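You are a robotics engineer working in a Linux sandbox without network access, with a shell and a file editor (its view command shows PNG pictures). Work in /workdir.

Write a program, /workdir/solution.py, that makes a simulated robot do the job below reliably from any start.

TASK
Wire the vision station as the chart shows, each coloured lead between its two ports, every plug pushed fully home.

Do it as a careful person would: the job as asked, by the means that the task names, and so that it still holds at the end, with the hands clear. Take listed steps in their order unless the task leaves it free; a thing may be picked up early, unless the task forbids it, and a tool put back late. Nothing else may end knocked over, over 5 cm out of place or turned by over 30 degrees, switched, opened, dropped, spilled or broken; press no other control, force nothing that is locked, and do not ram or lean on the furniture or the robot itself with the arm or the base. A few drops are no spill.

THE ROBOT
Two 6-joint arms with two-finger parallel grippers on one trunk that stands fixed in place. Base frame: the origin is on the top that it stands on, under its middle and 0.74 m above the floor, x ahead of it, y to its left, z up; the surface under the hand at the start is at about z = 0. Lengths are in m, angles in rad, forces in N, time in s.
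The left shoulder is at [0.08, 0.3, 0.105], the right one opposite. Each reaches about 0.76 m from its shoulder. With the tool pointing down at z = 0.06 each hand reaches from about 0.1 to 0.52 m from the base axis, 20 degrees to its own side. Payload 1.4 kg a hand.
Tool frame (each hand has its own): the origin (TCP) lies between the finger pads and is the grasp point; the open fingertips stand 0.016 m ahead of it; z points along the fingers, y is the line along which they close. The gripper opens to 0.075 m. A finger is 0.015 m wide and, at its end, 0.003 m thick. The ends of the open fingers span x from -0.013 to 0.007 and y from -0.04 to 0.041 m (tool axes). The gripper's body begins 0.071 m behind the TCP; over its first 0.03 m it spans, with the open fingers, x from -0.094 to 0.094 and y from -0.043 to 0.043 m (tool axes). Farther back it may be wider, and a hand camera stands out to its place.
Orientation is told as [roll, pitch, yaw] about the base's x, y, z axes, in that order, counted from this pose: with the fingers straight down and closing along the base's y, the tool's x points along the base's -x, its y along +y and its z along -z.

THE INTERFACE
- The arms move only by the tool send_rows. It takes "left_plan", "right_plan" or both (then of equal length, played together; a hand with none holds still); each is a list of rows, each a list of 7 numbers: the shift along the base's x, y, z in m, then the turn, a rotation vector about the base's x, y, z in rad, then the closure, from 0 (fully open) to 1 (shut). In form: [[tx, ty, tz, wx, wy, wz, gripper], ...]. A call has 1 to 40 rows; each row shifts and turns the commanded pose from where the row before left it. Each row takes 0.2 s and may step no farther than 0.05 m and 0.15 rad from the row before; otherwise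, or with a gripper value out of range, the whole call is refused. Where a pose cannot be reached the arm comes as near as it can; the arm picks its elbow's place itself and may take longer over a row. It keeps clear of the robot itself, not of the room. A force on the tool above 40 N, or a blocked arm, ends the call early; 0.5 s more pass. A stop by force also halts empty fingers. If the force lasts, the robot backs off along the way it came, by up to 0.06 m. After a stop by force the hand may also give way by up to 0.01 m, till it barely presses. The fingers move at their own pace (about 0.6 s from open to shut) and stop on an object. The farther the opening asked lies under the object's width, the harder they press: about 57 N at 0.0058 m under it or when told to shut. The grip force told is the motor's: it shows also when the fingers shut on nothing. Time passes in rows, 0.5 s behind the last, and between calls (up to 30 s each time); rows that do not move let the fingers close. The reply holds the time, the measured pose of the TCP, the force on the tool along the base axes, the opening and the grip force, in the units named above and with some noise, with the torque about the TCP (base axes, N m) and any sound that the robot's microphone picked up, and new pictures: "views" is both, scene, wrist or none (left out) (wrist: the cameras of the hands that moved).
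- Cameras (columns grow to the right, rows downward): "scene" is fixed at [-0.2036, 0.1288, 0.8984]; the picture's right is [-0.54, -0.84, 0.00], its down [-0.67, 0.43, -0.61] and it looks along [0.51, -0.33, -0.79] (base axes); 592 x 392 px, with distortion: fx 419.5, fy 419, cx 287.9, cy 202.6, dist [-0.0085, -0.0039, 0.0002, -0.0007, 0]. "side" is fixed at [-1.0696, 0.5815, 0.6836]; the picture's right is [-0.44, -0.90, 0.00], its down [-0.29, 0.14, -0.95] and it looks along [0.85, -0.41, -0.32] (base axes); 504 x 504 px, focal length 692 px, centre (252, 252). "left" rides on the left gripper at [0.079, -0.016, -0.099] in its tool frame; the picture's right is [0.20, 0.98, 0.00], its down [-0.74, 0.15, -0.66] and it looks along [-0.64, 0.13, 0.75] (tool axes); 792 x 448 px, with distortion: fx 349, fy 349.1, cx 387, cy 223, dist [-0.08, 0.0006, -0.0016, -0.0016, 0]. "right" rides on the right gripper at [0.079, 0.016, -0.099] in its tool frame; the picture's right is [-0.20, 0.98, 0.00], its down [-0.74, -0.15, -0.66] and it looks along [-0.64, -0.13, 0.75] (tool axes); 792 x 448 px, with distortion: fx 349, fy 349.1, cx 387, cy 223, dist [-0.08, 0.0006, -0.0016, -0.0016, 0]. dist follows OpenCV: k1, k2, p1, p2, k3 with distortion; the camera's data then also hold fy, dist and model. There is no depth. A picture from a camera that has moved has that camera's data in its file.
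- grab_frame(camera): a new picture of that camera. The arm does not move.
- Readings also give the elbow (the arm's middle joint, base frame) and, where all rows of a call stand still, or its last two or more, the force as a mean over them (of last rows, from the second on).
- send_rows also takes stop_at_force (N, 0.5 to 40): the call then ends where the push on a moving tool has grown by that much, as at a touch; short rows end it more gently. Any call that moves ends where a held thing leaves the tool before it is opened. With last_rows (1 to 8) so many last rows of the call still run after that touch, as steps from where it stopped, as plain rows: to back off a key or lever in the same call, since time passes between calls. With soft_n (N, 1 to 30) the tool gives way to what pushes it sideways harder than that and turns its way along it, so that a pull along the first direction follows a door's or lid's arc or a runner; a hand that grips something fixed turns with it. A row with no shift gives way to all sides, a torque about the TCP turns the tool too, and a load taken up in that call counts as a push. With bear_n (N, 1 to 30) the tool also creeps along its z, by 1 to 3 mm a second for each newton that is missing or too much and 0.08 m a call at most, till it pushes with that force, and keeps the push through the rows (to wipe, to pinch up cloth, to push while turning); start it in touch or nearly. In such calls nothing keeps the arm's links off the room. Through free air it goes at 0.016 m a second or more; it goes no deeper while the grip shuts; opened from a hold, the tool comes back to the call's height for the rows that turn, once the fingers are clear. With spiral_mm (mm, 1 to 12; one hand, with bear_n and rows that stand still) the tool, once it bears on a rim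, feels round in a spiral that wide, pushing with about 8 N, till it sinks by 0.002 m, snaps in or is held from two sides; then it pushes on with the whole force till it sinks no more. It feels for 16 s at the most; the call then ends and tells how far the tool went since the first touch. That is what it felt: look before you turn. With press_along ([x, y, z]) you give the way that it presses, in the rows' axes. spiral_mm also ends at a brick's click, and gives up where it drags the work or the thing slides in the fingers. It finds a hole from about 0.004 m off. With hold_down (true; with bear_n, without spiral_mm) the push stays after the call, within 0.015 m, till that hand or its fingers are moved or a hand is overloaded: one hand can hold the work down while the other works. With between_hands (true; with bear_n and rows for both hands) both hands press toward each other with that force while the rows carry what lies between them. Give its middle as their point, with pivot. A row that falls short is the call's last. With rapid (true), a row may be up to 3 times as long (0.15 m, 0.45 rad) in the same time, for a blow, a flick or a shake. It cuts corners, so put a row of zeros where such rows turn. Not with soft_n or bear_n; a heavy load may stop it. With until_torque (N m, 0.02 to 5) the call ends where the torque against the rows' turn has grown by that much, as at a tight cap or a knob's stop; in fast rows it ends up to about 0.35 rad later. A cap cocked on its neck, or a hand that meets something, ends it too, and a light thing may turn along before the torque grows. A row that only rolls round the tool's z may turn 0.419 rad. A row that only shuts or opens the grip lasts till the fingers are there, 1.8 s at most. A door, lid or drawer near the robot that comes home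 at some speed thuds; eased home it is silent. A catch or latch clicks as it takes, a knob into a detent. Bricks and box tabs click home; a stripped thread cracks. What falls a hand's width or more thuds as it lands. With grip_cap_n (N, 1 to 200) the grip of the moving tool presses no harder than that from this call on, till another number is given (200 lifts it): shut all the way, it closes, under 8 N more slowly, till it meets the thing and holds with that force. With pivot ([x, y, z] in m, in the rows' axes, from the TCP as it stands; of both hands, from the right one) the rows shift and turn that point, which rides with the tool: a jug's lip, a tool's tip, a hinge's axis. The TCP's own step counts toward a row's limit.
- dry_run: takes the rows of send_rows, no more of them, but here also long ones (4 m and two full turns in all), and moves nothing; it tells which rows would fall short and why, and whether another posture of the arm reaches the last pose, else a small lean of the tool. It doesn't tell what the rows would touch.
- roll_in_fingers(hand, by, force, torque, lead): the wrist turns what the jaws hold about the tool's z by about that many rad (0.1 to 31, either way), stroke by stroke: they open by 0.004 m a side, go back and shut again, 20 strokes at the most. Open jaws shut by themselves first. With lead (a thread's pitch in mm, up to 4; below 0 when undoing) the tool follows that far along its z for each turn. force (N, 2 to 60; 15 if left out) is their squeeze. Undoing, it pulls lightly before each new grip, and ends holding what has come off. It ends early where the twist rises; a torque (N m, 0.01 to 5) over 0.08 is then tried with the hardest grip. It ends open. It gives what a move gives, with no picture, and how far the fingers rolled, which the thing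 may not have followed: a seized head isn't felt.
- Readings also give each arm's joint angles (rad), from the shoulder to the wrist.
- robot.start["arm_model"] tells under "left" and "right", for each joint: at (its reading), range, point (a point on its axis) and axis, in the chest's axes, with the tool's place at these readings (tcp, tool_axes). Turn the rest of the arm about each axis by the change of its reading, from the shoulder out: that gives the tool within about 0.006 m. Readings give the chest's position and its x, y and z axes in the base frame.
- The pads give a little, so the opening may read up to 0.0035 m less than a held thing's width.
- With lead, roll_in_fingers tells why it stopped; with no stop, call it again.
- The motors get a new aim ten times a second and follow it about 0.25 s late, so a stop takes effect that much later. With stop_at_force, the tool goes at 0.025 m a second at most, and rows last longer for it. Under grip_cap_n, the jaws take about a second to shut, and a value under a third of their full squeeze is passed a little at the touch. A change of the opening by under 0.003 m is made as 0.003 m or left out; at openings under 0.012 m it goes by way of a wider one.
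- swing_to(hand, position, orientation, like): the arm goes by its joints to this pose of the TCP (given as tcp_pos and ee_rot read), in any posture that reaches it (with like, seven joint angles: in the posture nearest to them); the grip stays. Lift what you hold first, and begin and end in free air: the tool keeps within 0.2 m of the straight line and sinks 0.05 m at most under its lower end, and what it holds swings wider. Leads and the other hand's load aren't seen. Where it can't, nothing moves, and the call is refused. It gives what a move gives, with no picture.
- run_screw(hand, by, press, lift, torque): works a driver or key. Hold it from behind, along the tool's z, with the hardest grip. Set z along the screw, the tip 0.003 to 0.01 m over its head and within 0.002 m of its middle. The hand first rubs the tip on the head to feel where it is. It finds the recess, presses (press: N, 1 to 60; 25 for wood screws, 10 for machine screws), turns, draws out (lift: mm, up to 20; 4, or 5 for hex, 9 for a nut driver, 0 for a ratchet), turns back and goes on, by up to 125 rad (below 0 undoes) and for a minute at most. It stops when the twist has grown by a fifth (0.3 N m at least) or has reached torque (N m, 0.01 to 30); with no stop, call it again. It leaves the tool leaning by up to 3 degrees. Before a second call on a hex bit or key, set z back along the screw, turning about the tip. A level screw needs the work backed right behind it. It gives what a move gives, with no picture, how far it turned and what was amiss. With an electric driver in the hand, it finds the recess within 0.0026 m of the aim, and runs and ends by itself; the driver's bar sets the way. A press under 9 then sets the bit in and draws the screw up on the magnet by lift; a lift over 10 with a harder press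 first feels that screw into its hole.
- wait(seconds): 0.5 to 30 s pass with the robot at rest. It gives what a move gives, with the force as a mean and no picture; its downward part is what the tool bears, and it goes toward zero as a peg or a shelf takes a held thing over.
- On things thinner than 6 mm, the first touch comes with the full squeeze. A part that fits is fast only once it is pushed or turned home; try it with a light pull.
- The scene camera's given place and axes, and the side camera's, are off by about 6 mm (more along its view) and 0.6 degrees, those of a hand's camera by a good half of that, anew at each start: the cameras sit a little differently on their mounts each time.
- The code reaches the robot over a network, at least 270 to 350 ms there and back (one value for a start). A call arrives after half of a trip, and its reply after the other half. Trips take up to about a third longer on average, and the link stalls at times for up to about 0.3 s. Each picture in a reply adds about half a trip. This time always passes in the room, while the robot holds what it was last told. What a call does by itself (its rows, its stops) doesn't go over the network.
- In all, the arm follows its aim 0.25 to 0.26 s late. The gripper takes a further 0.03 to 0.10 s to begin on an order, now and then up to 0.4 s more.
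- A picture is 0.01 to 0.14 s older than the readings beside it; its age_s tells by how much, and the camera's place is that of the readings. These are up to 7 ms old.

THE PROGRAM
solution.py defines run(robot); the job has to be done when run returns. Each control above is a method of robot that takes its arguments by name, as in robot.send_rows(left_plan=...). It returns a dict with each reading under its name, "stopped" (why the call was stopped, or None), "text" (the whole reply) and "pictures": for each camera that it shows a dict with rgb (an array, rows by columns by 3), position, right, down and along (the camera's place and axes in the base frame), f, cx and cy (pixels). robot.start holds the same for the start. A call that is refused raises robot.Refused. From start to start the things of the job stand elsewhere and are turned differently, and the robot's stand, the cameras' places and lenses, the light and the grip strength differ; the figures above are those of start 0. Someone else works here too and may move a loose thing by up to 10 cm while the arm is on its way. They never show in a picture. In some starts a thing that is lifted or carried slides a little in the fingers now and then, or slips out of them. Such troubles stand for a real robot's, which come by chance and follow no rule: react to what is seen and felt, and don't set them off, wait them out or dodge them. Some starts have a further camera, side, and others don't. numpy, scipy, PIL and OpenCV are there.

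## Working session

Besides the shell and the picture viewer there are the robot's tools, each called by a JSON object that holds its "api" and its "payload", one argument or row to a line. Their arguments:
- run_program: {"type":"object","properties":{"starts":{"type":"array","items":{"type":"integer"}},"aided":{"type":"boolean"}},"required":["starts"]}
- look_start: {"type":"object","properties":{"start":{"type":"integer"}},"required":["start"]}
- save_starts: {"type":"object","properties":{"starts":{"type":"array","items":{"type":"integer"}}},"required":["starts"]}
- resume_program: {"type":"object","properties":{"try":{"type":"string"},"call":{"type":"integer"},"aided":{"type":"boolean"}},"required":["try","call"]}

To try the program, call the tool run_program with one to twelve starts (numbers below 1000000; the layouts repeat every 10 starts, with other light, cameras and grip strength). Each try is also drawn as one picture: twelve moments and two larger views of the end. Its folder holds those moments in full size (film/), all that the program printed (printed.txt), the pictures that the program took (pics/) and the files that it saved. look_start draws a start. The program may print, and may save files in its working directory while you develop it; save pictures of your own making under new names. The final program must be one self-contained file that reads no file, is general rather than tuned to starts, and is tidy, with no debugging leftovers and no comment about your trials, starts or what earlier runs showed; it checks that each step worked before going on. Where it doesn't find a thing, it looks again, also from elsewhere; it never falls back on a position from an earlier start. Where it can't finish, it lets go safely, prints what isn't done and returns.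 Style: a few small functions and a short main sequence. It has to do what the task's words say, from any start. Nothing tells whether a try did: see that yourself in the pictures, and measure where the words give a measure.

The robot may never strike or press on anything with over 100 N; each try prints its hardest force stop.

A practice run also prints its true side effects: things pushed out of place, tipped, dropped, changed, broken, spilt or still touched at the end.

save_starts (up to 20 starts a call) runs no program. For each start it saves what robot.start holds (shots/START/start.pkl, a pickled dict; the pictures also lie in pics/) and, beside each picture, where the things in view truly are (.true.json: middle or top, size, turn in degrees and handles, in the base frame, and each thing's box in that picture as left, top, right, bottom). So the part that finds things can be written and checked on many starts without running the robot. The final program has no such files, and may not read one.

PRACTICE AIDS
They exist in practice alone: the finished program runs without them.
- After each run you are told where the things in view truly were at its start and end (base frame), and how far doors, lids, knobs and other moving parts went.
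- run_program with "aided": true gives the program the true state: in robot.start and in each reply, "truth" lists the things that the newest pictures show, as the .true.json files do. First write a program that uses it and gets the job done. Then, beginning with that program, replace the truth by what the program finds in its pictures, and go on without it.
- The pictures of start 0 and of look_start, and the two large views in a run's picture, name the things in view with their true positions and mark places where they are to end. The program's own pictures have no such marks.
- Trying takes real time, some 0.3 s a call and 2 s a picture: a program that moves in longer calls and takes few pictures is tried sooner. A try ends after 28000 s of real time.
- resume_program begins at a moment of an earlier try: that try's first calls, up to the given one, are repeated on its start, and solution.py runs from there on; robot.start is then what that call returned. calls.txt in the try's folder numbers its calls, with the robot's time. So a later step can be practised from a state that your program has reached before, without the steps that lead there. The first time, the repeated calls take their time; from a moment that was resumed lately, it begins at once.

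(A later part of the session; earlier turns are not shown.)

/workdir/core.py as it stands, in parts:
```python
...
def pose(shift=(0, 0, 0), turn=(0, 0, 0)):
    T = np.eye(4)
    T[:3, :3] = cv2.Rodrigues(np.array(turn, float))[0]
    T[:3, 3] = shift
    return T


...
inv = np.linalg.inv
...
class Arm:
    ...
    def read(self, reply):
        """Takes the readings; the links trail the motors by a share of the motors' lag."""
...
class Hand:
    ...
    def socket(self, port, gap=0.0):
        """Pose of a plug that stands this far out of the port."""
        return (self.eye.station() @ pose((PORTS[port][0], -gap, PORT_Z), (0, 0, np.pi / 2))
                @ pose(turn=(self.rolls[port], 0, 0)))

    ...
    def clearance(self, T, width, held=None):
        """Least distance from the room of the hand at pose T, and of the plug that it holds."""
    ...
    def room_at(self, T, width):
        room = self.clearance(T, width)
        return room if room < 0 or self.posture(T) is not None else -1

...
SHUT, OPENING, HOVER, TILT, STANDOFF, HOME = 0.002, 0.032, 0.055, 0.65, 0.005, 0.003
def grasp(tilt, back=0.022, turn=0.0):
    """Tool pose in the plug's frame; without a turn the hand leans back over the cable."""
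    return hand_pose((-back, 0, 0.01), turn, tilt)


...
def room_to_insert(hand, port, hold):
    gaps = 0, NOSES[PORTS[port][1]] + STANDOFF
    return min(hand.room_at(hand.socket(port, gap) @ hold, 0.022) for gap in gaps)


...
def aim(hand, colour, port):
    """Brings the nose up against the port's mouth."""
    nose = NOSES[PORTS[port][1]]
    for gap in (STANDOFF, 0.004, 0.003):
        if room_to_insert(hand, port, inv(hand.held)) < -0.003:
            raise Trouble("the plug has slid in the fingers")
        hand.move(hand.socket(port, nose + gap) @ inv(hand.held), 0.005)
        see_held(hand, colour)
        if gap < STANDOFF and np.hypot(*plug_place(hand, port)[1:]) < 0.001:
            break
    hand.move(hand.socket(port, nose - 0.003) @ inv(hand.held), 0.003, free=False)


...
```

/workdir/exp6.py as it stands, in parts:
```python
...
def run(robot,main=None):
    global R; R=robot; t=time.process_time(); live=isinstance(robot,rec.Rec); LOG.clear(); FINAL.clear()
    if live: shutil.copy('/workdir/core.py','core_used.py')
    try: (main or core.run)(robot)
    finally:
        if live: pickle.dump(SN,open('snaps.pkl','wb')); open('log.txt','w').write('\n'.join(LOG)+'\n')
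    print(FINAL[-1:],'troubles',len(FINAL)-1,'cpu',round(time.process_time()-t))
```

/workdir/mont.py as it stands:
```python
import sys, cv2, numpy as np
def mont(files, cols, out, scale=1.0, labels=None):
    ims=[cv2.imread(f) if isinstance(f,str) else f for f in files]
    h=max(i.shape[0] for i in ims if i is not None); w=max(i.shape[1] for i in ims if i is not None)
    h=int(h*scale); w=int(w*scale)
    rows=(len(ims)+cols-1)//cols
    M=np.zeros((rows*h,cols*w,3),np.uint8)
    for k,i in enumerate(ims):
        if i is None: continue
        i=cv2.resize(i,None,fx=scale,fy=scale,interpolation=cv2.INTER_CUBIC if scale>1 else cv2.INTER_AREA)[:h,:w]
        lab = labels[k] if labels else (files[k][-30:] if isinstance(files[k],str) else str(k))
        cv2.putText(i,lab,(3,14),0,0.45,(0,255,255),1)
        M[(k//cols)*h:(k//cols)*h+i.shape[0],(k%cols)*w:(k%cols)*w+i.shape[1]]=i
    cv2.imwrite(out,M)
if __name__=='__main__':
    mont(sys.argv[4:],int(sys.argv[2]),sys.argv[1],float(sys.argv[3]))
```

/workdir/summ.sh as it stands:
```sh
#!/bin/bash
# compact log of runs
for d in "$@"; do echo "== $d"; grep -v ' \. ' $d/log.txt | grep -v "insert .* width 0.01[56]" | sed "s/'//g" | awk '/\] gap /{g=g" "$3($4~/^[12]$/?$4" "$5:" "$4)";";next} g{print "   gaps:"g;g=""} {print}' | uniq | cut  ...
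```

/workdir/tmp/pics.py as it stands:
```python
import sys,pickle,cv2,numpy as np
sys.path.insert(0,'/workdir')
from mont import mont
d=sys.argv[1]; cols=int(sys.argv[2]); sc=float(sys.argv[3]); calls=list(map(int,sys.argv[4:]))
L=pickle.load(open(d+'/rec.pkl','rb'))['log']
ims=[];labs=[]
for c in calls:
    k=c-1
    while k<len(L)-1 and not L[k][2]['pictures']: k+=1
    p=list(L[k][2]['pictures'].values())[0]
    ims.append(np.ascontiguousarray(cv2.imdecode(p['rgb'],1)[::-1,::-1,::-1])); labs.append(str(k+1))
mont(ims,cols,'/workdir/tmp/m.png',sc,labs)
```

View /workdir/runs/019_start1/film.png

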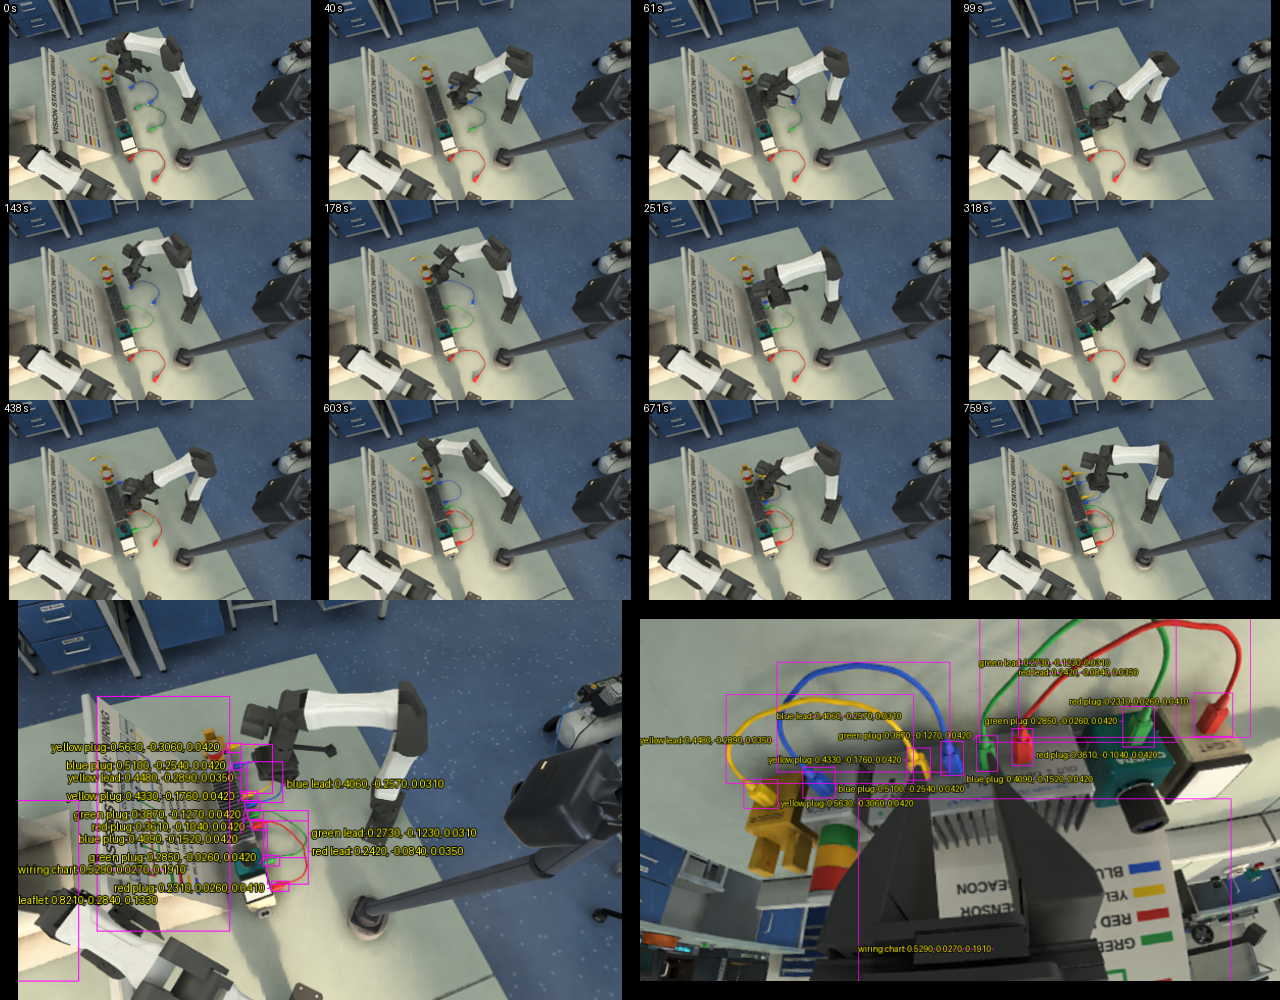

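```bash
cd /workdir && awk -F'[][]' '$2>=181 && $2<=256' runs/019_start4/log.txt | cut -c1-150; python tmp/pics.py runs/019_start4 2 0.9 192 198 217 315 321 337
```

```text
[181] search red ['LIGHT', 'OUT 2'] (-287 -2 6 y11) (-447 -32 6 y11) 423 others 0
[183]  pick (-287 -2 6 y11) tilt 0.53 back 26 turn 0.3
[191]  insert OUT 2 width 0.0162
[192]   . held True (1.7 0.4 -1.9 -0.3 -15.3 0.2) seen 6
[195]   . held True (0.5 0.5 -1.5 0.1 -14.9 -0.2) seen 21
[197]   . held True (0.1 0.6 -1.5 0.1 -14.3 -0.2) seen 15
[199]   . held True (0.4 0.5 -1.4 0.3 -15.2 -0.1) seen 15
[202]     . cmd (2.0 0.0 0.0) F (-1.0 -0.3 0.2) at (-7.6 -0.7 0.7 -0.2 0.9 -0.1)  16 
[204]     . cmd (3.0 0.5 -0.5) F (-3.7 0.1 1.5) at (-6.7 -0.6 0.5 -0.4 0.5 -0.2)  16 
[206]     . cmd (4.0 1.0 -1.0) F (-7.6 -1.6 -1.1) at (-6.6 -0.5 0.4 -0.8 0.3 -0.2)  16 
[208]     . cmd (7.0 0.5 -0.5) F (-5.8 0.1 -0.7) at (-6.6 -0.6 0.5 -0.4 0.4 -0.1)  15 
[210]     . cmd (10.0 0.3 -0.2) F (-11.4 -0.6 -1.7) at (-6.5 -0.6 0.3 -0.7 0.5 -0.1)  15 
[212]     . cmd (13.0 0.1 -0.1) F (-15.0 1.0 -0.5) at (-6.4 -0.5 0.3 -0.8 0.4 0.1)  15 
[214]     . cmd (16.0 0.1 -0.1) F (-18.4 0.9 0.3) at (-6.6 -0.4 0.5 -0.5 0.6 0.0)  15 
[216]     . cmd (19.0 0.0 -0.0) F (-25.0 0.4 -0.6) at (-6.6 -0.4 0.5 -0.4 0.6 0.1)  15 
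[219]     . cmd (26.0 0.0 -0.0) F (-1.3 0.6 -1.2) at (-8.0 -0.4 1.5 -0.2 0.3 0.1)  16 
[221]     . cmd (0.0 0.0 0.0) F (-0.0 0.7 1.6) at (-7.4 -0.3 1.1 -0.2 0.3 0.2)  15 
[221]   PUSH OUT 2 False aimed (-7.5 -0.7 0.5) end (-7.4 -0.3 1.1) steps 10 light 4 Fmax 25 
[223]   . held True (0.1 0.7 -1.4 0.0 -14.8 -0.0) seen 16
[225]   . held True (0.5 0.5 -1.6 -0.2 -14.8 -0.1) seen 16
[227]   . held True (0.2 0.7 -1.3 0.3 -15.0 0.1) seen 15
[230]     . cmd (2.0 0.0 0.0) F (-0.7 0.1 1.6) at (-8.1 -3.3 -1.0 -0.1 0.5 -0.7)  15 
[232]     . cmd (3.0 0.7 0.2) F (-3.9 -0.8 -0.6) at (-8.1 -3.1 -1.0 -0.1 0.6 -0.6)  15 
[234]     . cmd (4.0 1.3 0.4) F (-6.4 -1.0 1.5) at (-7.2 -2.0 -0.8 -0.2 -0.3 -0.3)  15 
[236]     . cmd (4.0 2.0 0.7) F (-8.8 -1.7 -1.2) at (-7.4 -1.7 -0.6 -0.0 0.3 -0.3)  15 
[238]     . cmd (4.0 2.6 0.9) F (-6.3 -3.9 -0.8) at (-7.7 -1.5 -0.5 -0.0 0.6 -0.3)  15 
[240]     . cmd (4.0 3.3 1.2) F (-6.8 -2.8 -0.1) at (-7.6 -1.4 -0.5 0.2 0.8 -0.5)  16 
[242]     . cmd (4.0 4.0 1.4) F (-4.4 -3.5 1.1) at (-6.6 -0.4 -0.6 0.2 -0.3 -0.0)  15 
[244]     . cmd (7.0 2.0 0.7) F (-12.7 -3.0 -3.3) at (-7.1 -0.3 -0.4 -0.1 0.5 -0.1)  15 
[246]     . cmd (10.0 1.0 0.4) F (-15.2 -1.9 1.1) at (-7.2 -0.4 -0.3 -0.1 0.5 -0.0)  15 
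[248]     . cmd (13.0 0.5 0.2) F (-16.8 -0.8 2.1) at (-7.1 -0.3 -0.3 0.2 0.4 0.2)  15 
[250]     . cmd (16.0 0.2 0.1) F (-23.7 -2.1 1.0) at (-6.9 -0.4 -0.5 0.0 0.4 0.0)  15 
[253]     . cmd (19.0 0.1 0.0) F (-1.2 -0.2 0.2) at (-8.5 -0.5 -0.5 0.3 0.6 0.1)  16 
[255]     . cmd (0.0 0.0 0.0) F (0.5 0.1 0.9) at (-8.0 -0.4 -0.3 0.2 0.8 0.0)  16 
[255]   PUSH OUT 2 False aimed (-8.0 -1.9 -0.5) end (-8.0 -0.4 -0.3) steps 13 light 8 Fmax 24 
```

View /workdir/tmp/m.png

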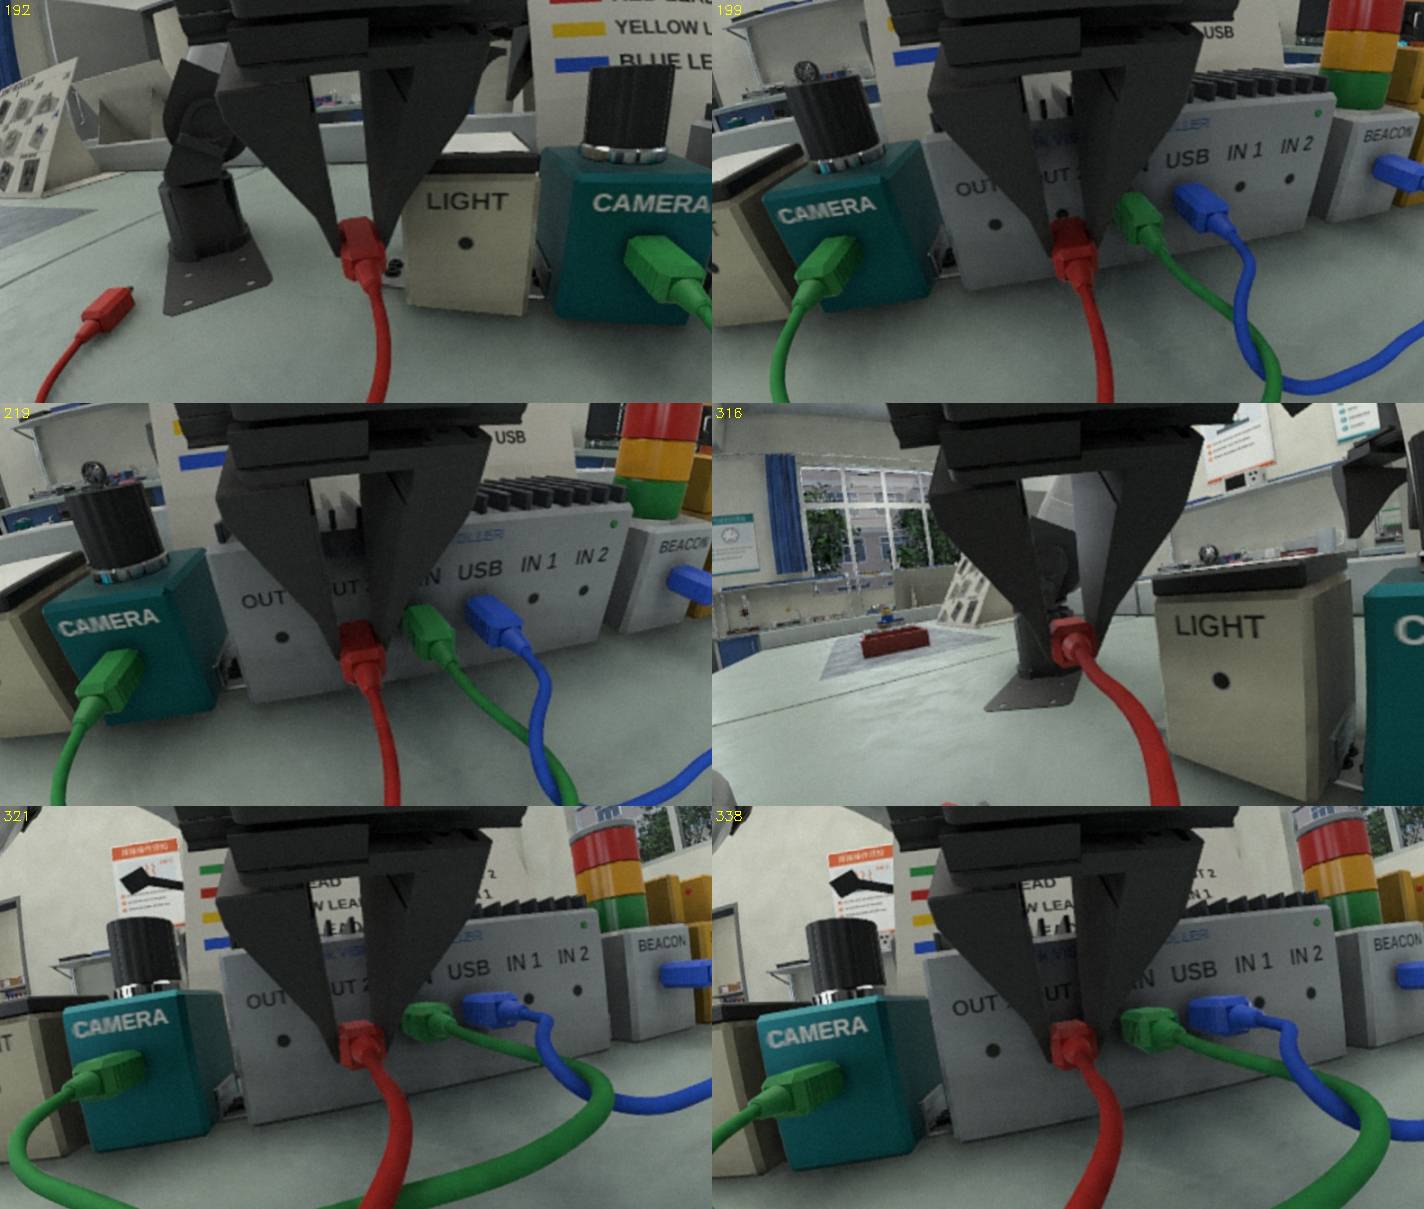

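```bash
cd /workdir && python - <<'E'
import pickle,rec,core
from core import *
h=pickle.loads(pickle.load(open('runs/019_start4/snaps.pkl','rb'))[191])
held=inv(grasp(TILT))@pose(np.array([.4,.5,-1.4])*1e-3,np.radians([0,-15,0]))
for gap in (0,.002,.004,.0065,.008,.014): print(gap,round(1e3*h.clearance(h.socket('OUT 2',gap)@inv(held),0.017),1))
E
python - <<'E'
s=open('/workdir/core.py').read()
a="if room_to_insert(hand, port, inv(hand.held)) < -0.003:"
assert s.count(a)==1
s=s.replace(a,"if hand.room_at(hand.socket(port) @ inv(hand.held), 0.022) < -0.001:")
open('/workdir/core.py','w').write(s)
E
```

```text
0 -3.0
0.002 -3.0
0.004 -3.0
0.0065 -0.7
0.008 0.8
0.014 6.8
```

{"api": "run_program", "payload": {
  "starts": [0,3,5,6,7],
  "aided": true
}}

```text
start 0: the program ran to its end; ended at 496 s after 384 calls; force stops 0; side effects: none; picture: runs/020_start0/film.png
truly, at the start (base frame, m): green lead middle [0.198, -0.113, 0.004]; green plug middle [0.287, -0.18, 0.008], turned -81.0 degrees; green plug middle [0.26, -0.022, 0.008], turned -81.0 degrees; red lead middle [0.113, 0.071, 0.004]; red plug middle [0.205, 0.012, 0.008], turned -75.0 degrees; red plug middle [0.165, 0.167, 0.008], turned -75.0 degrees; yellow lead middle [0.563, -0.522, 0.004]; yellow plug middle [0.517, -0.423, 0.008], turned -22.0 degrees; yellow plug middle [0.665, -0.483, 0.008], turned -22.0 degrees; blue lead middle [0.425, -0.33, 0.004]; blue plug middle [0.379, -0.231, 0.008], turned -22.0 degrees; blue plug middle [0.527, -0.292, 0.008], turned -22.0 degrees; wiring chart middle [0.617, -0.042, 0.191], turned -55.0 degrees; leaflet middle [0.821, 0.284, 0.133], turned 135.0 degrees
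truly, at the end (base frame, m): green lead middle [0.28, -0.132, 0.031]; green plug middle [0.387, -0.127, 0.042], turned -45.0 degrees; green plug middle [0.285, -0.026, 0.042], turned -45.0 degrees; red lead middle [0.247, -0.087, 0.034]; red plug middle [0.361, -0.104, 0.042], turned -45.0 degrees; red plug middle [0.231, 0.026, 0.042], turned -45.0 degrees; yellow lead middle [0.448, -0.29, 0.035]; yellow plug middle [0.433, -0.176, 0.042], turned -45.0 degrees; yellow plug middle [0.563, -0.306, 0.042], turned -45.0 degrees; blue lead middle [0.405, -0.256, 0.031]; blue plug middle [0.409, -0.152, 0.042], turned -46.0 degrees; blue plug middle [0.51, -0.254, 0.042], turned -45.0 degrees; wiring chart middle [0.617, -0.042, 0.191], turned -55.0 degrees; leaflet middle [0.821, 0.284, 0.133], turned 135.0 degrees
['All four leads are plugged in.'] troubles 0 cpu 29

start 3: the program ran to its end; ended at 519 s after 398 calls; force stops 0; side effects: none; picture: runs/020_start3/film.png
truly, at the start (base frame, m): green lead middle [0.212, -0.193, 0.004]; green plug middle [0.316, -0.156, 0.008], turned -24.0 degrees; green plug middle [0.17, -0.09, 0.008], turned -24.0 degrees; red lead middle [0.121, -0.018, 0.004]; red plug middle [0.23, -0.004, 0.008], turned -36.0 degrees; red plug middle [0.1, 0.09, 0.008], turned -36.0 degrees; yellow lead middle [0.53, -0.427, 0.004]; yellow plug middle [0.553, -0.32, 0.008], turned -59.0 degrees; yellow plug middle [0.635, -0.457, 0.008], turned -59.0 degrees; blue lead middle [0.344, -0.285, 0.004]; blue plug middle [0.391, -0.187, 0.008], turned -73.0 degrees; blue plug middle [0.438, -0.34, 0.008], turned -73.0 degrees; wiring chart middle [0.598, -0.039, 0.191], turned -46.0 degrees; leaflet middle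 [0.821, 0.284, 0.133], turned 135.0 degrees
truly, at the end (base frame, m): green lead middle [0.28, -0.132, 0.031]; green plug middle [0.387, -0.127, 0.042], turned -45.0 degrees; green plug middle [0.285, -0.026, 0.042], turned -46.0 degrees; red lead middle [0.247, -0.087, 0.035]; red plug middle [0.361, -0.104, 0.042], turned -45.0 degrees; red plug middle [0.231, 0.026, 0.041], turned -45.0 degrees; yellow lead middle [0.447, -0.29, 0.036]; yellow plug middle [0.433, -0.177, 0.042], turned -44.0 degrees; yellow plug middle [0.562, -0.306, 0.043], turned -47.0 degrees; blue lead middle [0.405, -0.257, 0.032]; blue plug middle [0.409, -0.153, 0.042], turned -45.0 degrees; blue plug middle [0.51, -0.254, 0.042], turned -44.0 degrees; wiring chart middle [0.598, -0.039, 0.191], turned -46.0 degrees; leaflet middle [0.821, 0.284, 0.133], turned 135.0 degrees
['All four leads are plugged in.'] troubles 0 cpu 29

start 5: the program ran to its end; ended at 567 s after 433 calls; force stops 0; side effects: none; picture: runs/020_start5/film.png
truly, at the start (base frame, m): green lead middle [0.148, -0.064, 0.005]; green plug middle [0.259, -0.059, 0.008], turned -43.0 degrees; green plug middle [0.14, 0.044, 0.008], turned -44.0 degrees; red lead middle [0.109, 0.015, 0.004]; red plug middle [0.217, 0.0, 0.008], turned -50.0 degrees; red plug middle [0.116, 0.124, 0.008], turned -51.0 degrees; yellow lead middle [0.619, -0.356, 0.004]; yellow plug middle [0.572, -0.257, 0.008], turned -22.0 degrees; yellow plug middle [0.721, -0.316, 0.008], turned -22.0 degrees; blue lead middle [0.321, -0.268, 0.004]; blue plug middle [0.307, -0.16, 0.008], turned -40.0 degrees; blue plug middle [0.43, -0.262, 0.008], turned -40.0 degrees; wiring chart middle [0.533, 0.083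, 0.191], turned -52.0 degrees
truly, at the end (base frame, m): green lead middle [0.21, -0.061, 0.033]; green plug middle [0.316, -0.056, 0.042], turned -45.0 degrees; green plug middle [0.215, 0.045, 0.042], turned -45.0 degrees; red lead middle [0.172, -0.013, 0.03]; red plug middle [0.289, -0.033, 0.042], turned -48.0 degrees; red plug middle [0.16, 0.097, 0.042], turned -45.0 degrees; yellow lead middle [0.378, -0.219, 0.035]; yellow plug middle [0.363, -0.106, 0.042], turned -45.0 degrees; yellow plug middle [0.493, -0.236, 0.042], turned -45.0 degrees; blue lead middle [0.335, -0.186, 0.031]; blue plug middle [0.338, -0.082, 0.042], turned -45.0 degrees; blue plug middle [0.439, -0.183, 0.042], turned -44.0 degrees; wiring chart middle [0.533, 0.083, 0.191], turned -52.0 degrees
['All four leads are plugged in.'] troubles 2 cpu 31

start 6: the program ran to its end; ended at 2970 s after 1972 calls; force stops 0; side effects: none; picture: runs/020_start6/film.png
truly, at the start (base frame, m): green lead middle [0.129, -0.108, 0.005]; green plug middle [0.235, -0.101, 0.008], turned -36.0 degrees; green plug middle [0.115, 0.006, 0.008], turned -36.0 degrees; red lead middle [-0.012, 0.105, 0.004]; red plug middle [0.095, 0.124, 0.008], turned -33.0 degrees; red plug middle [-0.039, 0.211, 0.008], turned -33.0 degrees; yellow lead middle [0.493, -0.385, 0.004]; yellow plug middle [0.493, -0.276, 0.008], turned -47.0 degrees; yellow plug middle [0.602, -0.392, 0.008], turned -47.0 degrees; blue lead middle [0.204, -0.158, 0.004]; blue plug middle [0.193, -0.05, 0.008], turned -40.0 degrees; blue plug middle [0.314, -0.154, 0.008], turned -42.0 degrees; wiring chart middle [0.547, 0.082, 0.191], turned -46.0 degrees
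truly, at the end (base frame, m): green lead middle [0.272, -0.05, 0.053]; green plug middle [0.316, -0.057, 0.041], turned -43.0 degrees; green plug middle [0.215, 0.044, 0.042], turned -43.0 degrees; red lead middle [-0.012, 0.105, 0.004]; red plug middle [0.095, 0.124, 0.008], turned -33.0 degrees; red plug middle [-0.039, 0.211, 0.008], turned -33.0 degrees; yellow lead middle [0.493, -0.385, 0.004]; yellow plug middle [0.493, -0.276, 0.008], turned -47.0 degrees; yellow plug middle [0.602, -0.392, 0.008], turned -47.0 degrees; blue lead middle [0.327, -0.2, 0.017]; blue plug middle [0.31, -0.104, 0.008], turned -43.0 degrees; blue plug middle [0.439, -0.183, 0.042], turned -44.0 degrees; wiring chart middle [0.547, 0.082, 0.191], turned -46.0 degrees
['Not done: red lead to LIGHT, red lead to OUT 2, blue lead to USB, yellow lead to IN 1, yellow lead to SENSOR'] troubles 278 cpu 36

start 7: the program ran to its end; ended at 574 s after 456 calls; force stops 0; side effects: none; picture: runs/020_start7/film.png
truly, at the start (base frame, m): green lead middle [0.209, -0.2, 0.004]; green plug middle [0.321, -0.212, 0.008], turned -51.0 degrees; green plug middle [0.214, -0.091, 0.008], turned -50.0 degrees; red lead middle [0.119, 0.059, 0.004]; red plug middle [0.221, 0.018, 0.008], turned -65.0 degrees; red plug middle [0.153, 0.163, 0.008], turned -65.0 degrees; yellow lead middle [0.626, -0.468, 0.004]; yellow plug middle [0.598, -0.362, 0.008], turned -32.0 degrees; yellow plug middle [0.734, -0.447, 0.008], turned -32.0 degrees; blue lead middle [0.342, -0.254, 0.004]; blue plug middle [0.359, -0.146, 0.008], turned -56.0 degrees; blue plug middle [0.449, -0.278, 0.008], turned -56.0 degrees; wiring chart middle [0.579, -0.023, 0.191], turned -45.0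 degrees; leaflet middle [0.821, 0.284, 0.133], turned 135.0 degrees
truly, at the end (base frame, m): green lead middle [0.28, -0.132, 0.033]; green plug middle [0.386, -0.127, 0.043], turned -45.0 degrees; green plug middle [0.285, -0.026, 0.042], turned -45.0 degrees; red lead middle [0.247, -0.088, 0.035]; red plug middle [0.361, -0.104, 0.042], turned -46.0 degrees; red plug middle [0.231, 0.026, 0.041], turned -45.0 degrees; yellow lead middle [0.449, -0.29, 0.039]; yellow plug middle [0.433, -0.176, 0.043], turned -45.0 degrees; yellow plug middle [0.563, -0.307, 0.042], turned -45.0 degrees; blue lead middle [0.405, -0.257, 0.03]; blue plug middle [0.409, -0.152, 0.041], turned -46.0 degrees; blue plug middle [0.51, -0.254, 0.042], turned -44.0 degrees; wiring chart middle [0.579, -0.023, 0.191], turned -45.0 degrees; leaflet middle [0.821, 0.284, 0.133], turned 135.0 degrees
['All four leads are plugged in.'] troubles 1 cpu 35
```

```bash
cd /workdir && ./summ.sh runs/020_start6 | head -40; grep '!!' runs/020_start6/log.txt | sed 's/^\[[0-9]*\] //' | cut -c1-80 | sort | uniq -c | sort -rn | head; ./summ.sh runs/020_start0 runs/020_start3 runs/020_start5 runs/020_start7 | grep -v "pick (\|snap$\|search"
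```

```text
== runs/020_start6
[14] roll LIGHT 0.25
[17] search green [CAMERA, LAN] (-208 -96 6 y9) (-43 -86 6 y6) 252 others 4
[19]  pick (-43 -86 6 y6) tilt 0.65 back 22 turn -0.0
[56]   PUSH LAN True aimed (-13.1 -0.0 -4.3) end (0.1 -0.2 -1.8) steps 9 light 3 Fmax 19 
[61] search green [CAMERA] (-208 -93 6 y34) 181 others 4
[63]  pick (-208 -93 6 y34) tilt 0.65 back 22 turn -0.0
[96]   PUSH CAMERA True aimed (-10.2 -0.2 0.1) end (-0.9 0.3 0.2) steps 8 light 4 Fmax 18 snap
[101] search blue [USB, BEACON] (-112 -79 6 y5) (50 -67 6 y3) 283 others 2
[103]  pick (50 -67 6 y3) tilt 0.75 back 22 turn -0.0
[138]   PUSH BEACON True aimed (-6.7 -0.0 -0.2) end (0.5 -0.1 -0.1) steps 8 light 3 Fmax 19 snap
[143] search blue [USB] (-31 -81 6 y32) 395 others 2
[145]  pick (-31 -81 6 y32) tilt 0.65 back 22 turn -0.0
[157] !! advance blue: the hand was held back
[158]   lay down (-19 -100 17 y31)
   gaps: USB inf;
[169] search blue [USB] (-27 -79 6 y30) 403 others 2
[171]  pick (-27 -79 6 y30) tilt 0.65 back 22 turn -0.0
[194]   PUSH USB False aimed (-16.2 6.7 -5.0) end (-14.2 7.7 -1.8) steps 2 light 2 Fmax 2 
[251]   PUSH USB False aimed (-11.9 6.2 -3.4) end (-12.3 5.0 -2.1) steps 25 light 22 Fmax 12 
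[308]   PUSH USB False aimed (-10.4 4.6 -3.3) end (-11.1 4.6 -3.2) steps 25 light 22 Fmax 13 
[309] !! advance blue: the plug does not go in
[310]   lay down (-16 -99 18 y31)
[319] !! check blue: the hand was held back
[325] !! advance blue: the hand was held back
[331] !! check blue: the hand was held back
[337] !! advance blue: the hand was held back
[343] !! check blue: the hand was held back
[349] !! advance blue: the hand was held back
[355] !! check blue: the hand was held back
[361] !! advance blue: the hand was held back
[367] !! check blue: the hand was held back
[373] !! advance blue: the hand was held back
[379] !! check blue: the hand was held back
[385] !! advance red: the hand was held back
[391] !! check red: the hand was held back
[397] !! check red: the hand was held back
[403] !! advance red: the hand was held back
[409] !! check red: the hand was held back
[415] !! check red: the hand was held back
     70 !! check yellow: the hand was held back
     70 !! check red: the hand was held back
     36 !! check blue: the hand was held back
     32 !! advance yellow: the hand was held back
     32 !! advance red: the hand was held back
     30 !! advance blue: the hand was held back
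      6 !! check green: the hand was held back
      1 !! park : the hand was held back
      1 !! advance blue: the plug does not go in
      1 !! Not done: red lead to LIGHT, red lead to OUT 2, blue lead to USB, yellow lead
== runs/020_start0
   gaps: LIGHT 0.2; CAMERA 0.5; OUT2 -0.2; LAN -0.5; USB -0.1; IN1 0.1; BEACON 0.3; SENSOR 0.7;
[384] !! All four leads are plugged in.
== runs/020_start3
[142]   PUSH USB True aimed (-7.2 0.5 -0.3) end (-0.0 -0.1 0.3) steps 8 light 2 Fmax 19 
   gaps: LIGHT -0.5; CAMERA 0.6; OUT2 -0.7; LAN -0.7; USB -0.4; IN1 -0.4; BEACON 0.0; SENSOR -0.2;
[398] !! All four leads are plugged in.
== runs/020_start5
[14] roll LIGHT 0.25
[55]   PUSH LAN True aimed (-9.0 0.6 0.6) end (1.4 -0.3 -0.1) steps 8 light 2 Fmax 25 
[141]   PUSH BEACON True aimed (-7.3 -0.8 -0.1) end (-0.4 -0.4 0.1) steps 8 light 2 Fmax 23 
[290] !! advance yellow: the plug has slid in the fingers
[291]   lay down (226 -87 17 y-25)
   gaps: SENSOR inf;
[347]  > bring_plug
[347]  > tow
[350]   onto cable (-3.8 -1.8)
[353]   onto cable (-15.5 -8.1)
[353]   cable grip (-181 -116 13 y58)
[356] !! advance green: the fingers did not close on it
   gaps: CAMERA None;
   gaps: LIGHT -0.7; CAMERA -0.0; OUT2 0.0; LAN -0.6; USB -0.4; IN1 -0.6; BEACON -0.3; SENSOR -0.1;
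[433] !! All four leads are plugged in.
== runs/020_start7
[58]   PUSH CAMERA True aimed (-11.5 0.2 -1.5) end (0.0 0.3 0.3) steps 11 light 5 Fmax 27 
[63]   no route (100 -140 130 y0)
[115]   no route (100 -140 130 y-0)
[248]   no route (100 -140 130 y0)
[269] !! advance yellow: the plug is no longer where it was
   gaps: IN1 inf;
[274]   no route (236 -55 110 y0)
   gaps: SENSOR inf;
[277]   no route (100 -140 130 y0)
   gaps: LIGHT 0.5; CAMERA 0.8; OUT2 -0.3; LAN -0.9; USB 0.7; IN1 -0.4; BEACON 0.7; SENSOR 1.0;
[456] !! All four leads are plugged in.
```

View /workdir/runs/020_start6/film.png

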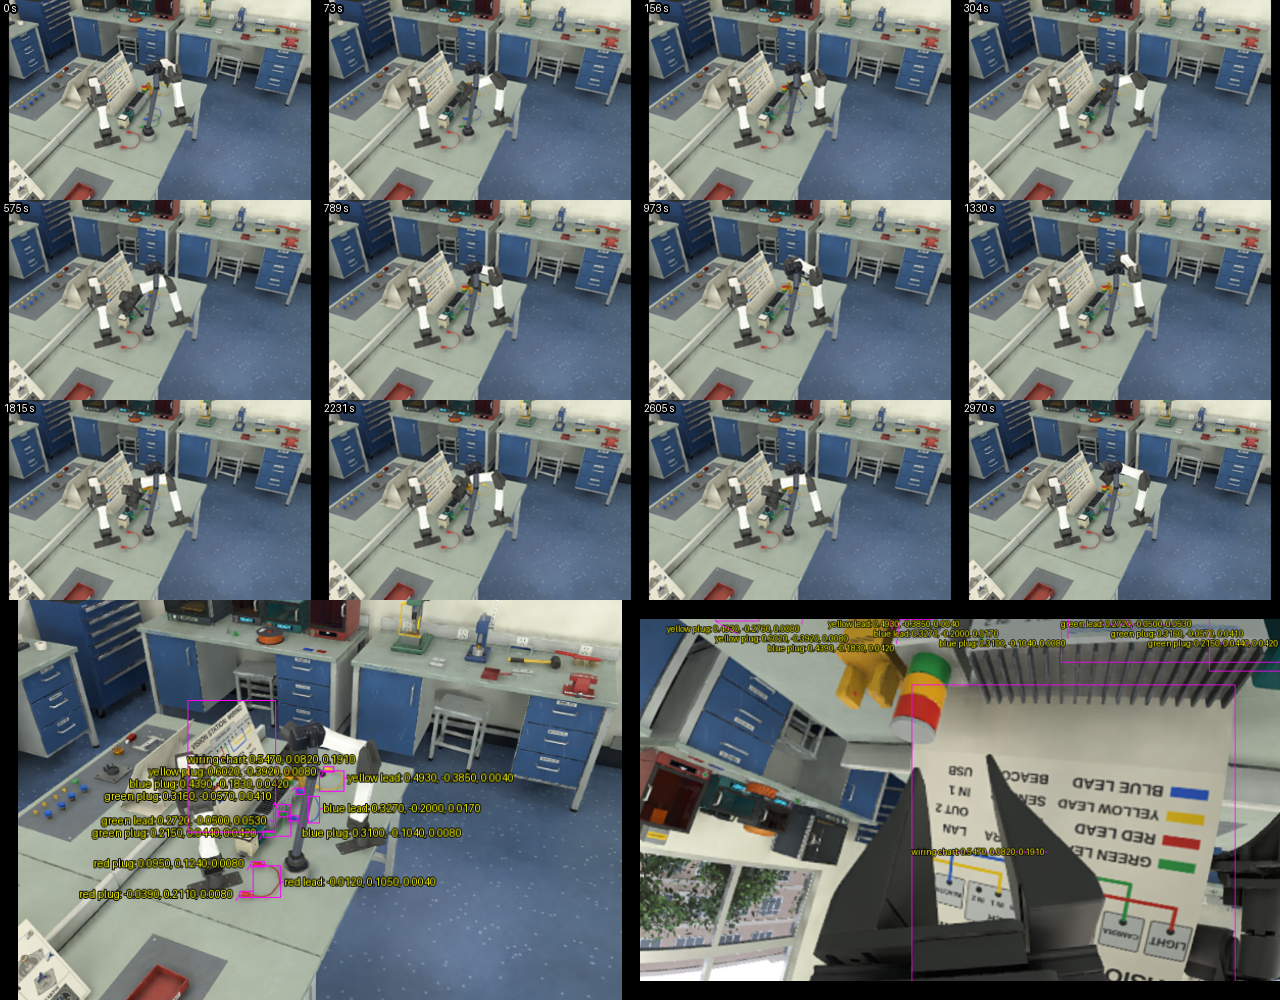

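```bash
cd /workdir && python tmp/pics.py runs/020_start6 3 0.62 143 146 149 154 169 172 175 180 183 190 250 311 330 && python - <<'E'
import pickle,numpy as np
np.set_printoptions(precision=3,suppress=True,linewidth=200)
L=pickle.load(open('/workdir/runs/020_start6/rec.pkl','rb'))['log']
for k in list(range(150,162))+list(range(178,186))+list(range(308,328)):
    n,kw,r=L[k]
    if n=='send_rows':
        rows=np.array(kw['right_plan']); print(k+1,len(rows),rows[:,:3].sum(0),'pos',np.array(r['right_tcp_pos']),'F',np.array(r['right_wrist_force']),r['right_width'],r.get('heard',''),r['stopped'] or '')
    else: print(k+1,n)
E
```

```text
Traceback (most recent call last):
  File "/workdir/tmp/pics.py", line 10, in <module>
    p=list(L[k][2]['pictures'].values())[0]
      ~~~~~~~~~~~~~~~~~~~~~~~~~~~~~~~~~~^^^
IndexError: list index out of range
```

View /workdir/tmp/m.png

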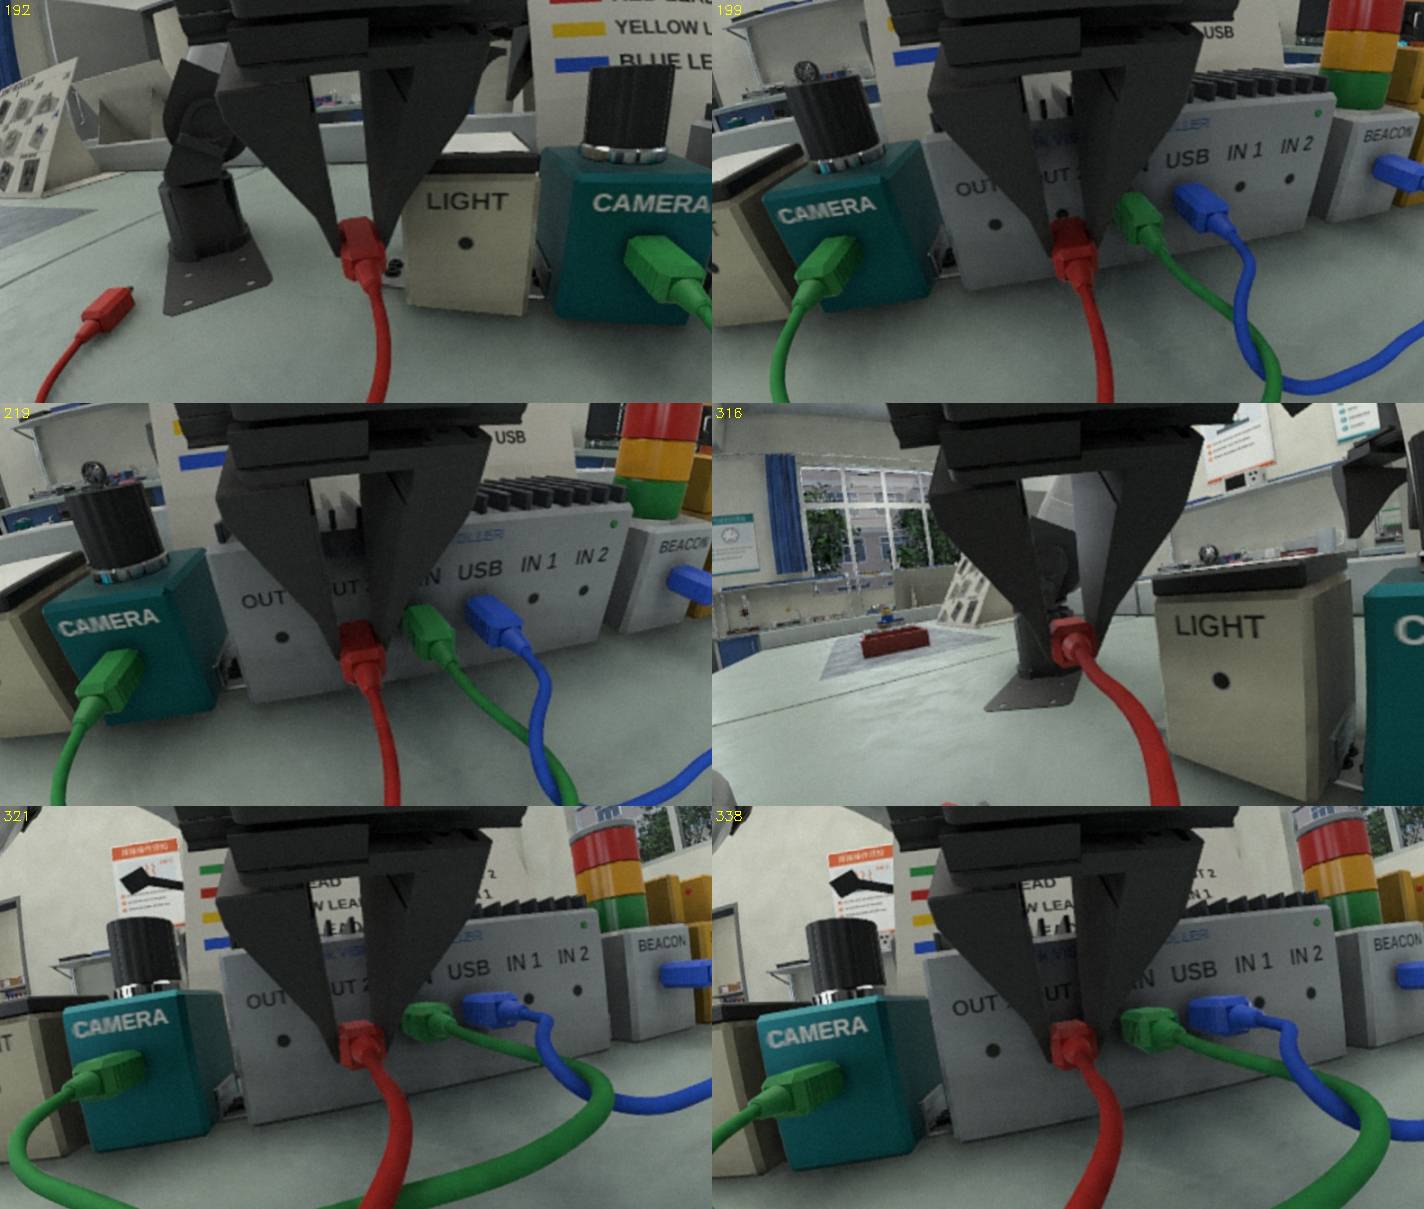

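```bash
cd /workdir && python tmp/pics.py runs/020_start6 3 0.62 98 143 146 149 154 165 172 175 180 183 190 250 ; python - <<'E'
import pickle,numpy as np
np.set_printoptions(precision=3,suppress=True,linewidth=200)
L=pickle.load(open('/workdir/runs/020_start6/rec.pkl','rb'))['log']
for k in list(range(150,162))+list(range(178,186))+list(range(308,328)):
    n,kw,r=L[k]
    if n=='send_rows':
        rows=np.array(kw['right_plan']); print(k+1,len(rows),rows[:,:3].sum(0),'pos',np.array(r['right_tcp_pos']),'F',np.array(r['right_wrist_force']),r['right_width'],r.get('heard',''),r['stopped'] or '')
E
```

```text
151 4 [ 0.002 -0.003 -0.01 ] pos [ 0.258 -0.119  0.015] F [-0.3  0.3  2.6] 0.0321  
152 5 [0. 0. 0.] pos [ 0.257 -0.119  0.014] F [-0.6  0.3  1.8] 0.0163  
153 7 [0.001 0.003 0.065] pos [ 0.258 -0.122  0.066] F [ 1.4  1.1 -3.3] 0.0164  
156 6 [0.064 0.014 0.006] pos [ 0.295 -0.111  0.067] F [-3.1  0.5  0.2] 0.0163  
157 2 [-0.027 -0.004 -0.011] pos [ 0.289 -0.113  0.065] F [-0.9  1.7 -0.7] 0.0163  
158 4 [-0.004 -0.003  0.029] pos [ 0.277 -0.116  0.083] F [-1.5  1.6 -5. ] 0.0163  
160 6 [-0.03  -0.006 -0.023] pos [ 0.264 -0.12   0.071] F [ 3.2  2.3 -2.3] 0.0163  
161 7 [-0.006 -0.001 -0.06 ] pos [ 0.256 -0.12   0.018] F [-2.9  1.5  1.4] 0.0163  
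162 3 [0. 0. 0.] pos [ 0.254 -0.12   0.016] F [0.3 0.5 2.6] 0.0323  
179 7 [0.002 0.003 0.065] pos [ 0.257 -0.127  0.066] F [ 0.   0.5 -1.2] 0.0164  
182 9 [0.06  0.014 0.008] pos [ 0.3   -0.115  0.073] F [-2.5 -2.5 -0.6] 0.0163  
184 9 [ 0.013  0.009 -0.033] pos [ 0.315 -0.104  0.048] F [-2.8 -2.3  2.8] 0.0162  
186 4 [0.011 0.002 0.007] pos [ 0.318 -0.102  0.049] F [-5.2 -2.3  1.4] 0.0161  
309 2 [-0.003 -0.008  0.004] pos [ 0.325 -0.103  0.05 ] F [-5.1  1.2  0.7] 0.0159  
310 4 [-0.002  0.005  0.028] pos [ 0.324 -0.104  0.07 ] F [-4.5  1.8 -2.9] 0.0159  
312 7 [-0.07  -0.023 -0.014] pos [ 0.282 -0.127  0.076] F [0.9 0.2 0.6] 0.0159  
313 2 [ 0.028 -0.003  0.011] pos [ 0.302 -0.131  0.082] F [-0.5  0.1 -2.1] 0.0159  
314 3 [0. 0. 0.] pos [ 0.304 -0.131  0.083] F [-0.8 -0.3  0. ] 0.026  
315 7 [ 0.01  -0.001  0.069] pos [ 0.32  -0.131  0.152] F [-0.5  0.  -1.8] 0.026  
316 2 [ 0.024 -0.005  0.013] pos [ 0.34  -0.137  0.164] F [-0.8  1.1  0.1] 0.026  
318 9 [-0.005  0.019 -0.055] pos [ 0.339 -0.119  0.115] F [-2.7 -0.9 -1.8] 0.05  
319 3 [ 0.026 -0.004  0.011] pos [ 0.36  -0.121  0.121] F [-1.7 -0.9 -1.3] 0.05  
320 3 [0. 0. 0.] pos [ 0.36  -0.121  0.121] F [-1.7  0.5 -0.9] 0.05  
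321 7 [0.014 0.004 0.06 ] pos [ 0.379 -0.118  0.186] F [-1.6 -1.  -1. ] 0.05  
322 3 [ 0.023 -0.006  0.015] pos [ 0.399 -0.121  0.196] F [-0.4 -0.2  0. ] 0.05  
324 9 [-0.072 -0.119 -0.073] pos [ 0.333 -0.241  0.133] F [-2.8 -0.8 -1.1] 0.0026  
325 3 [ 0.026 -0.008  0.008] pos [ 0.352 -0.249  0.134] F [-1.2 -1.1 -1.3] 0.0026  
326 3 [0. 0. 0.] pos [ 0.352 -0.249  0.134] F [-0.3 -0.6 -1.2] 0.0256  
327 7 [0.027 0.005 0.055] pos [ 0.385 -0.246  0.191] F [-2.1 -0.5 -1.5] 0.0256  
328 2 [ 0.022 -0.011  0.009] pos [ 0.404 -0.253  0.198] F [-2.3 -0.7 -3.4] 0.0256  
```

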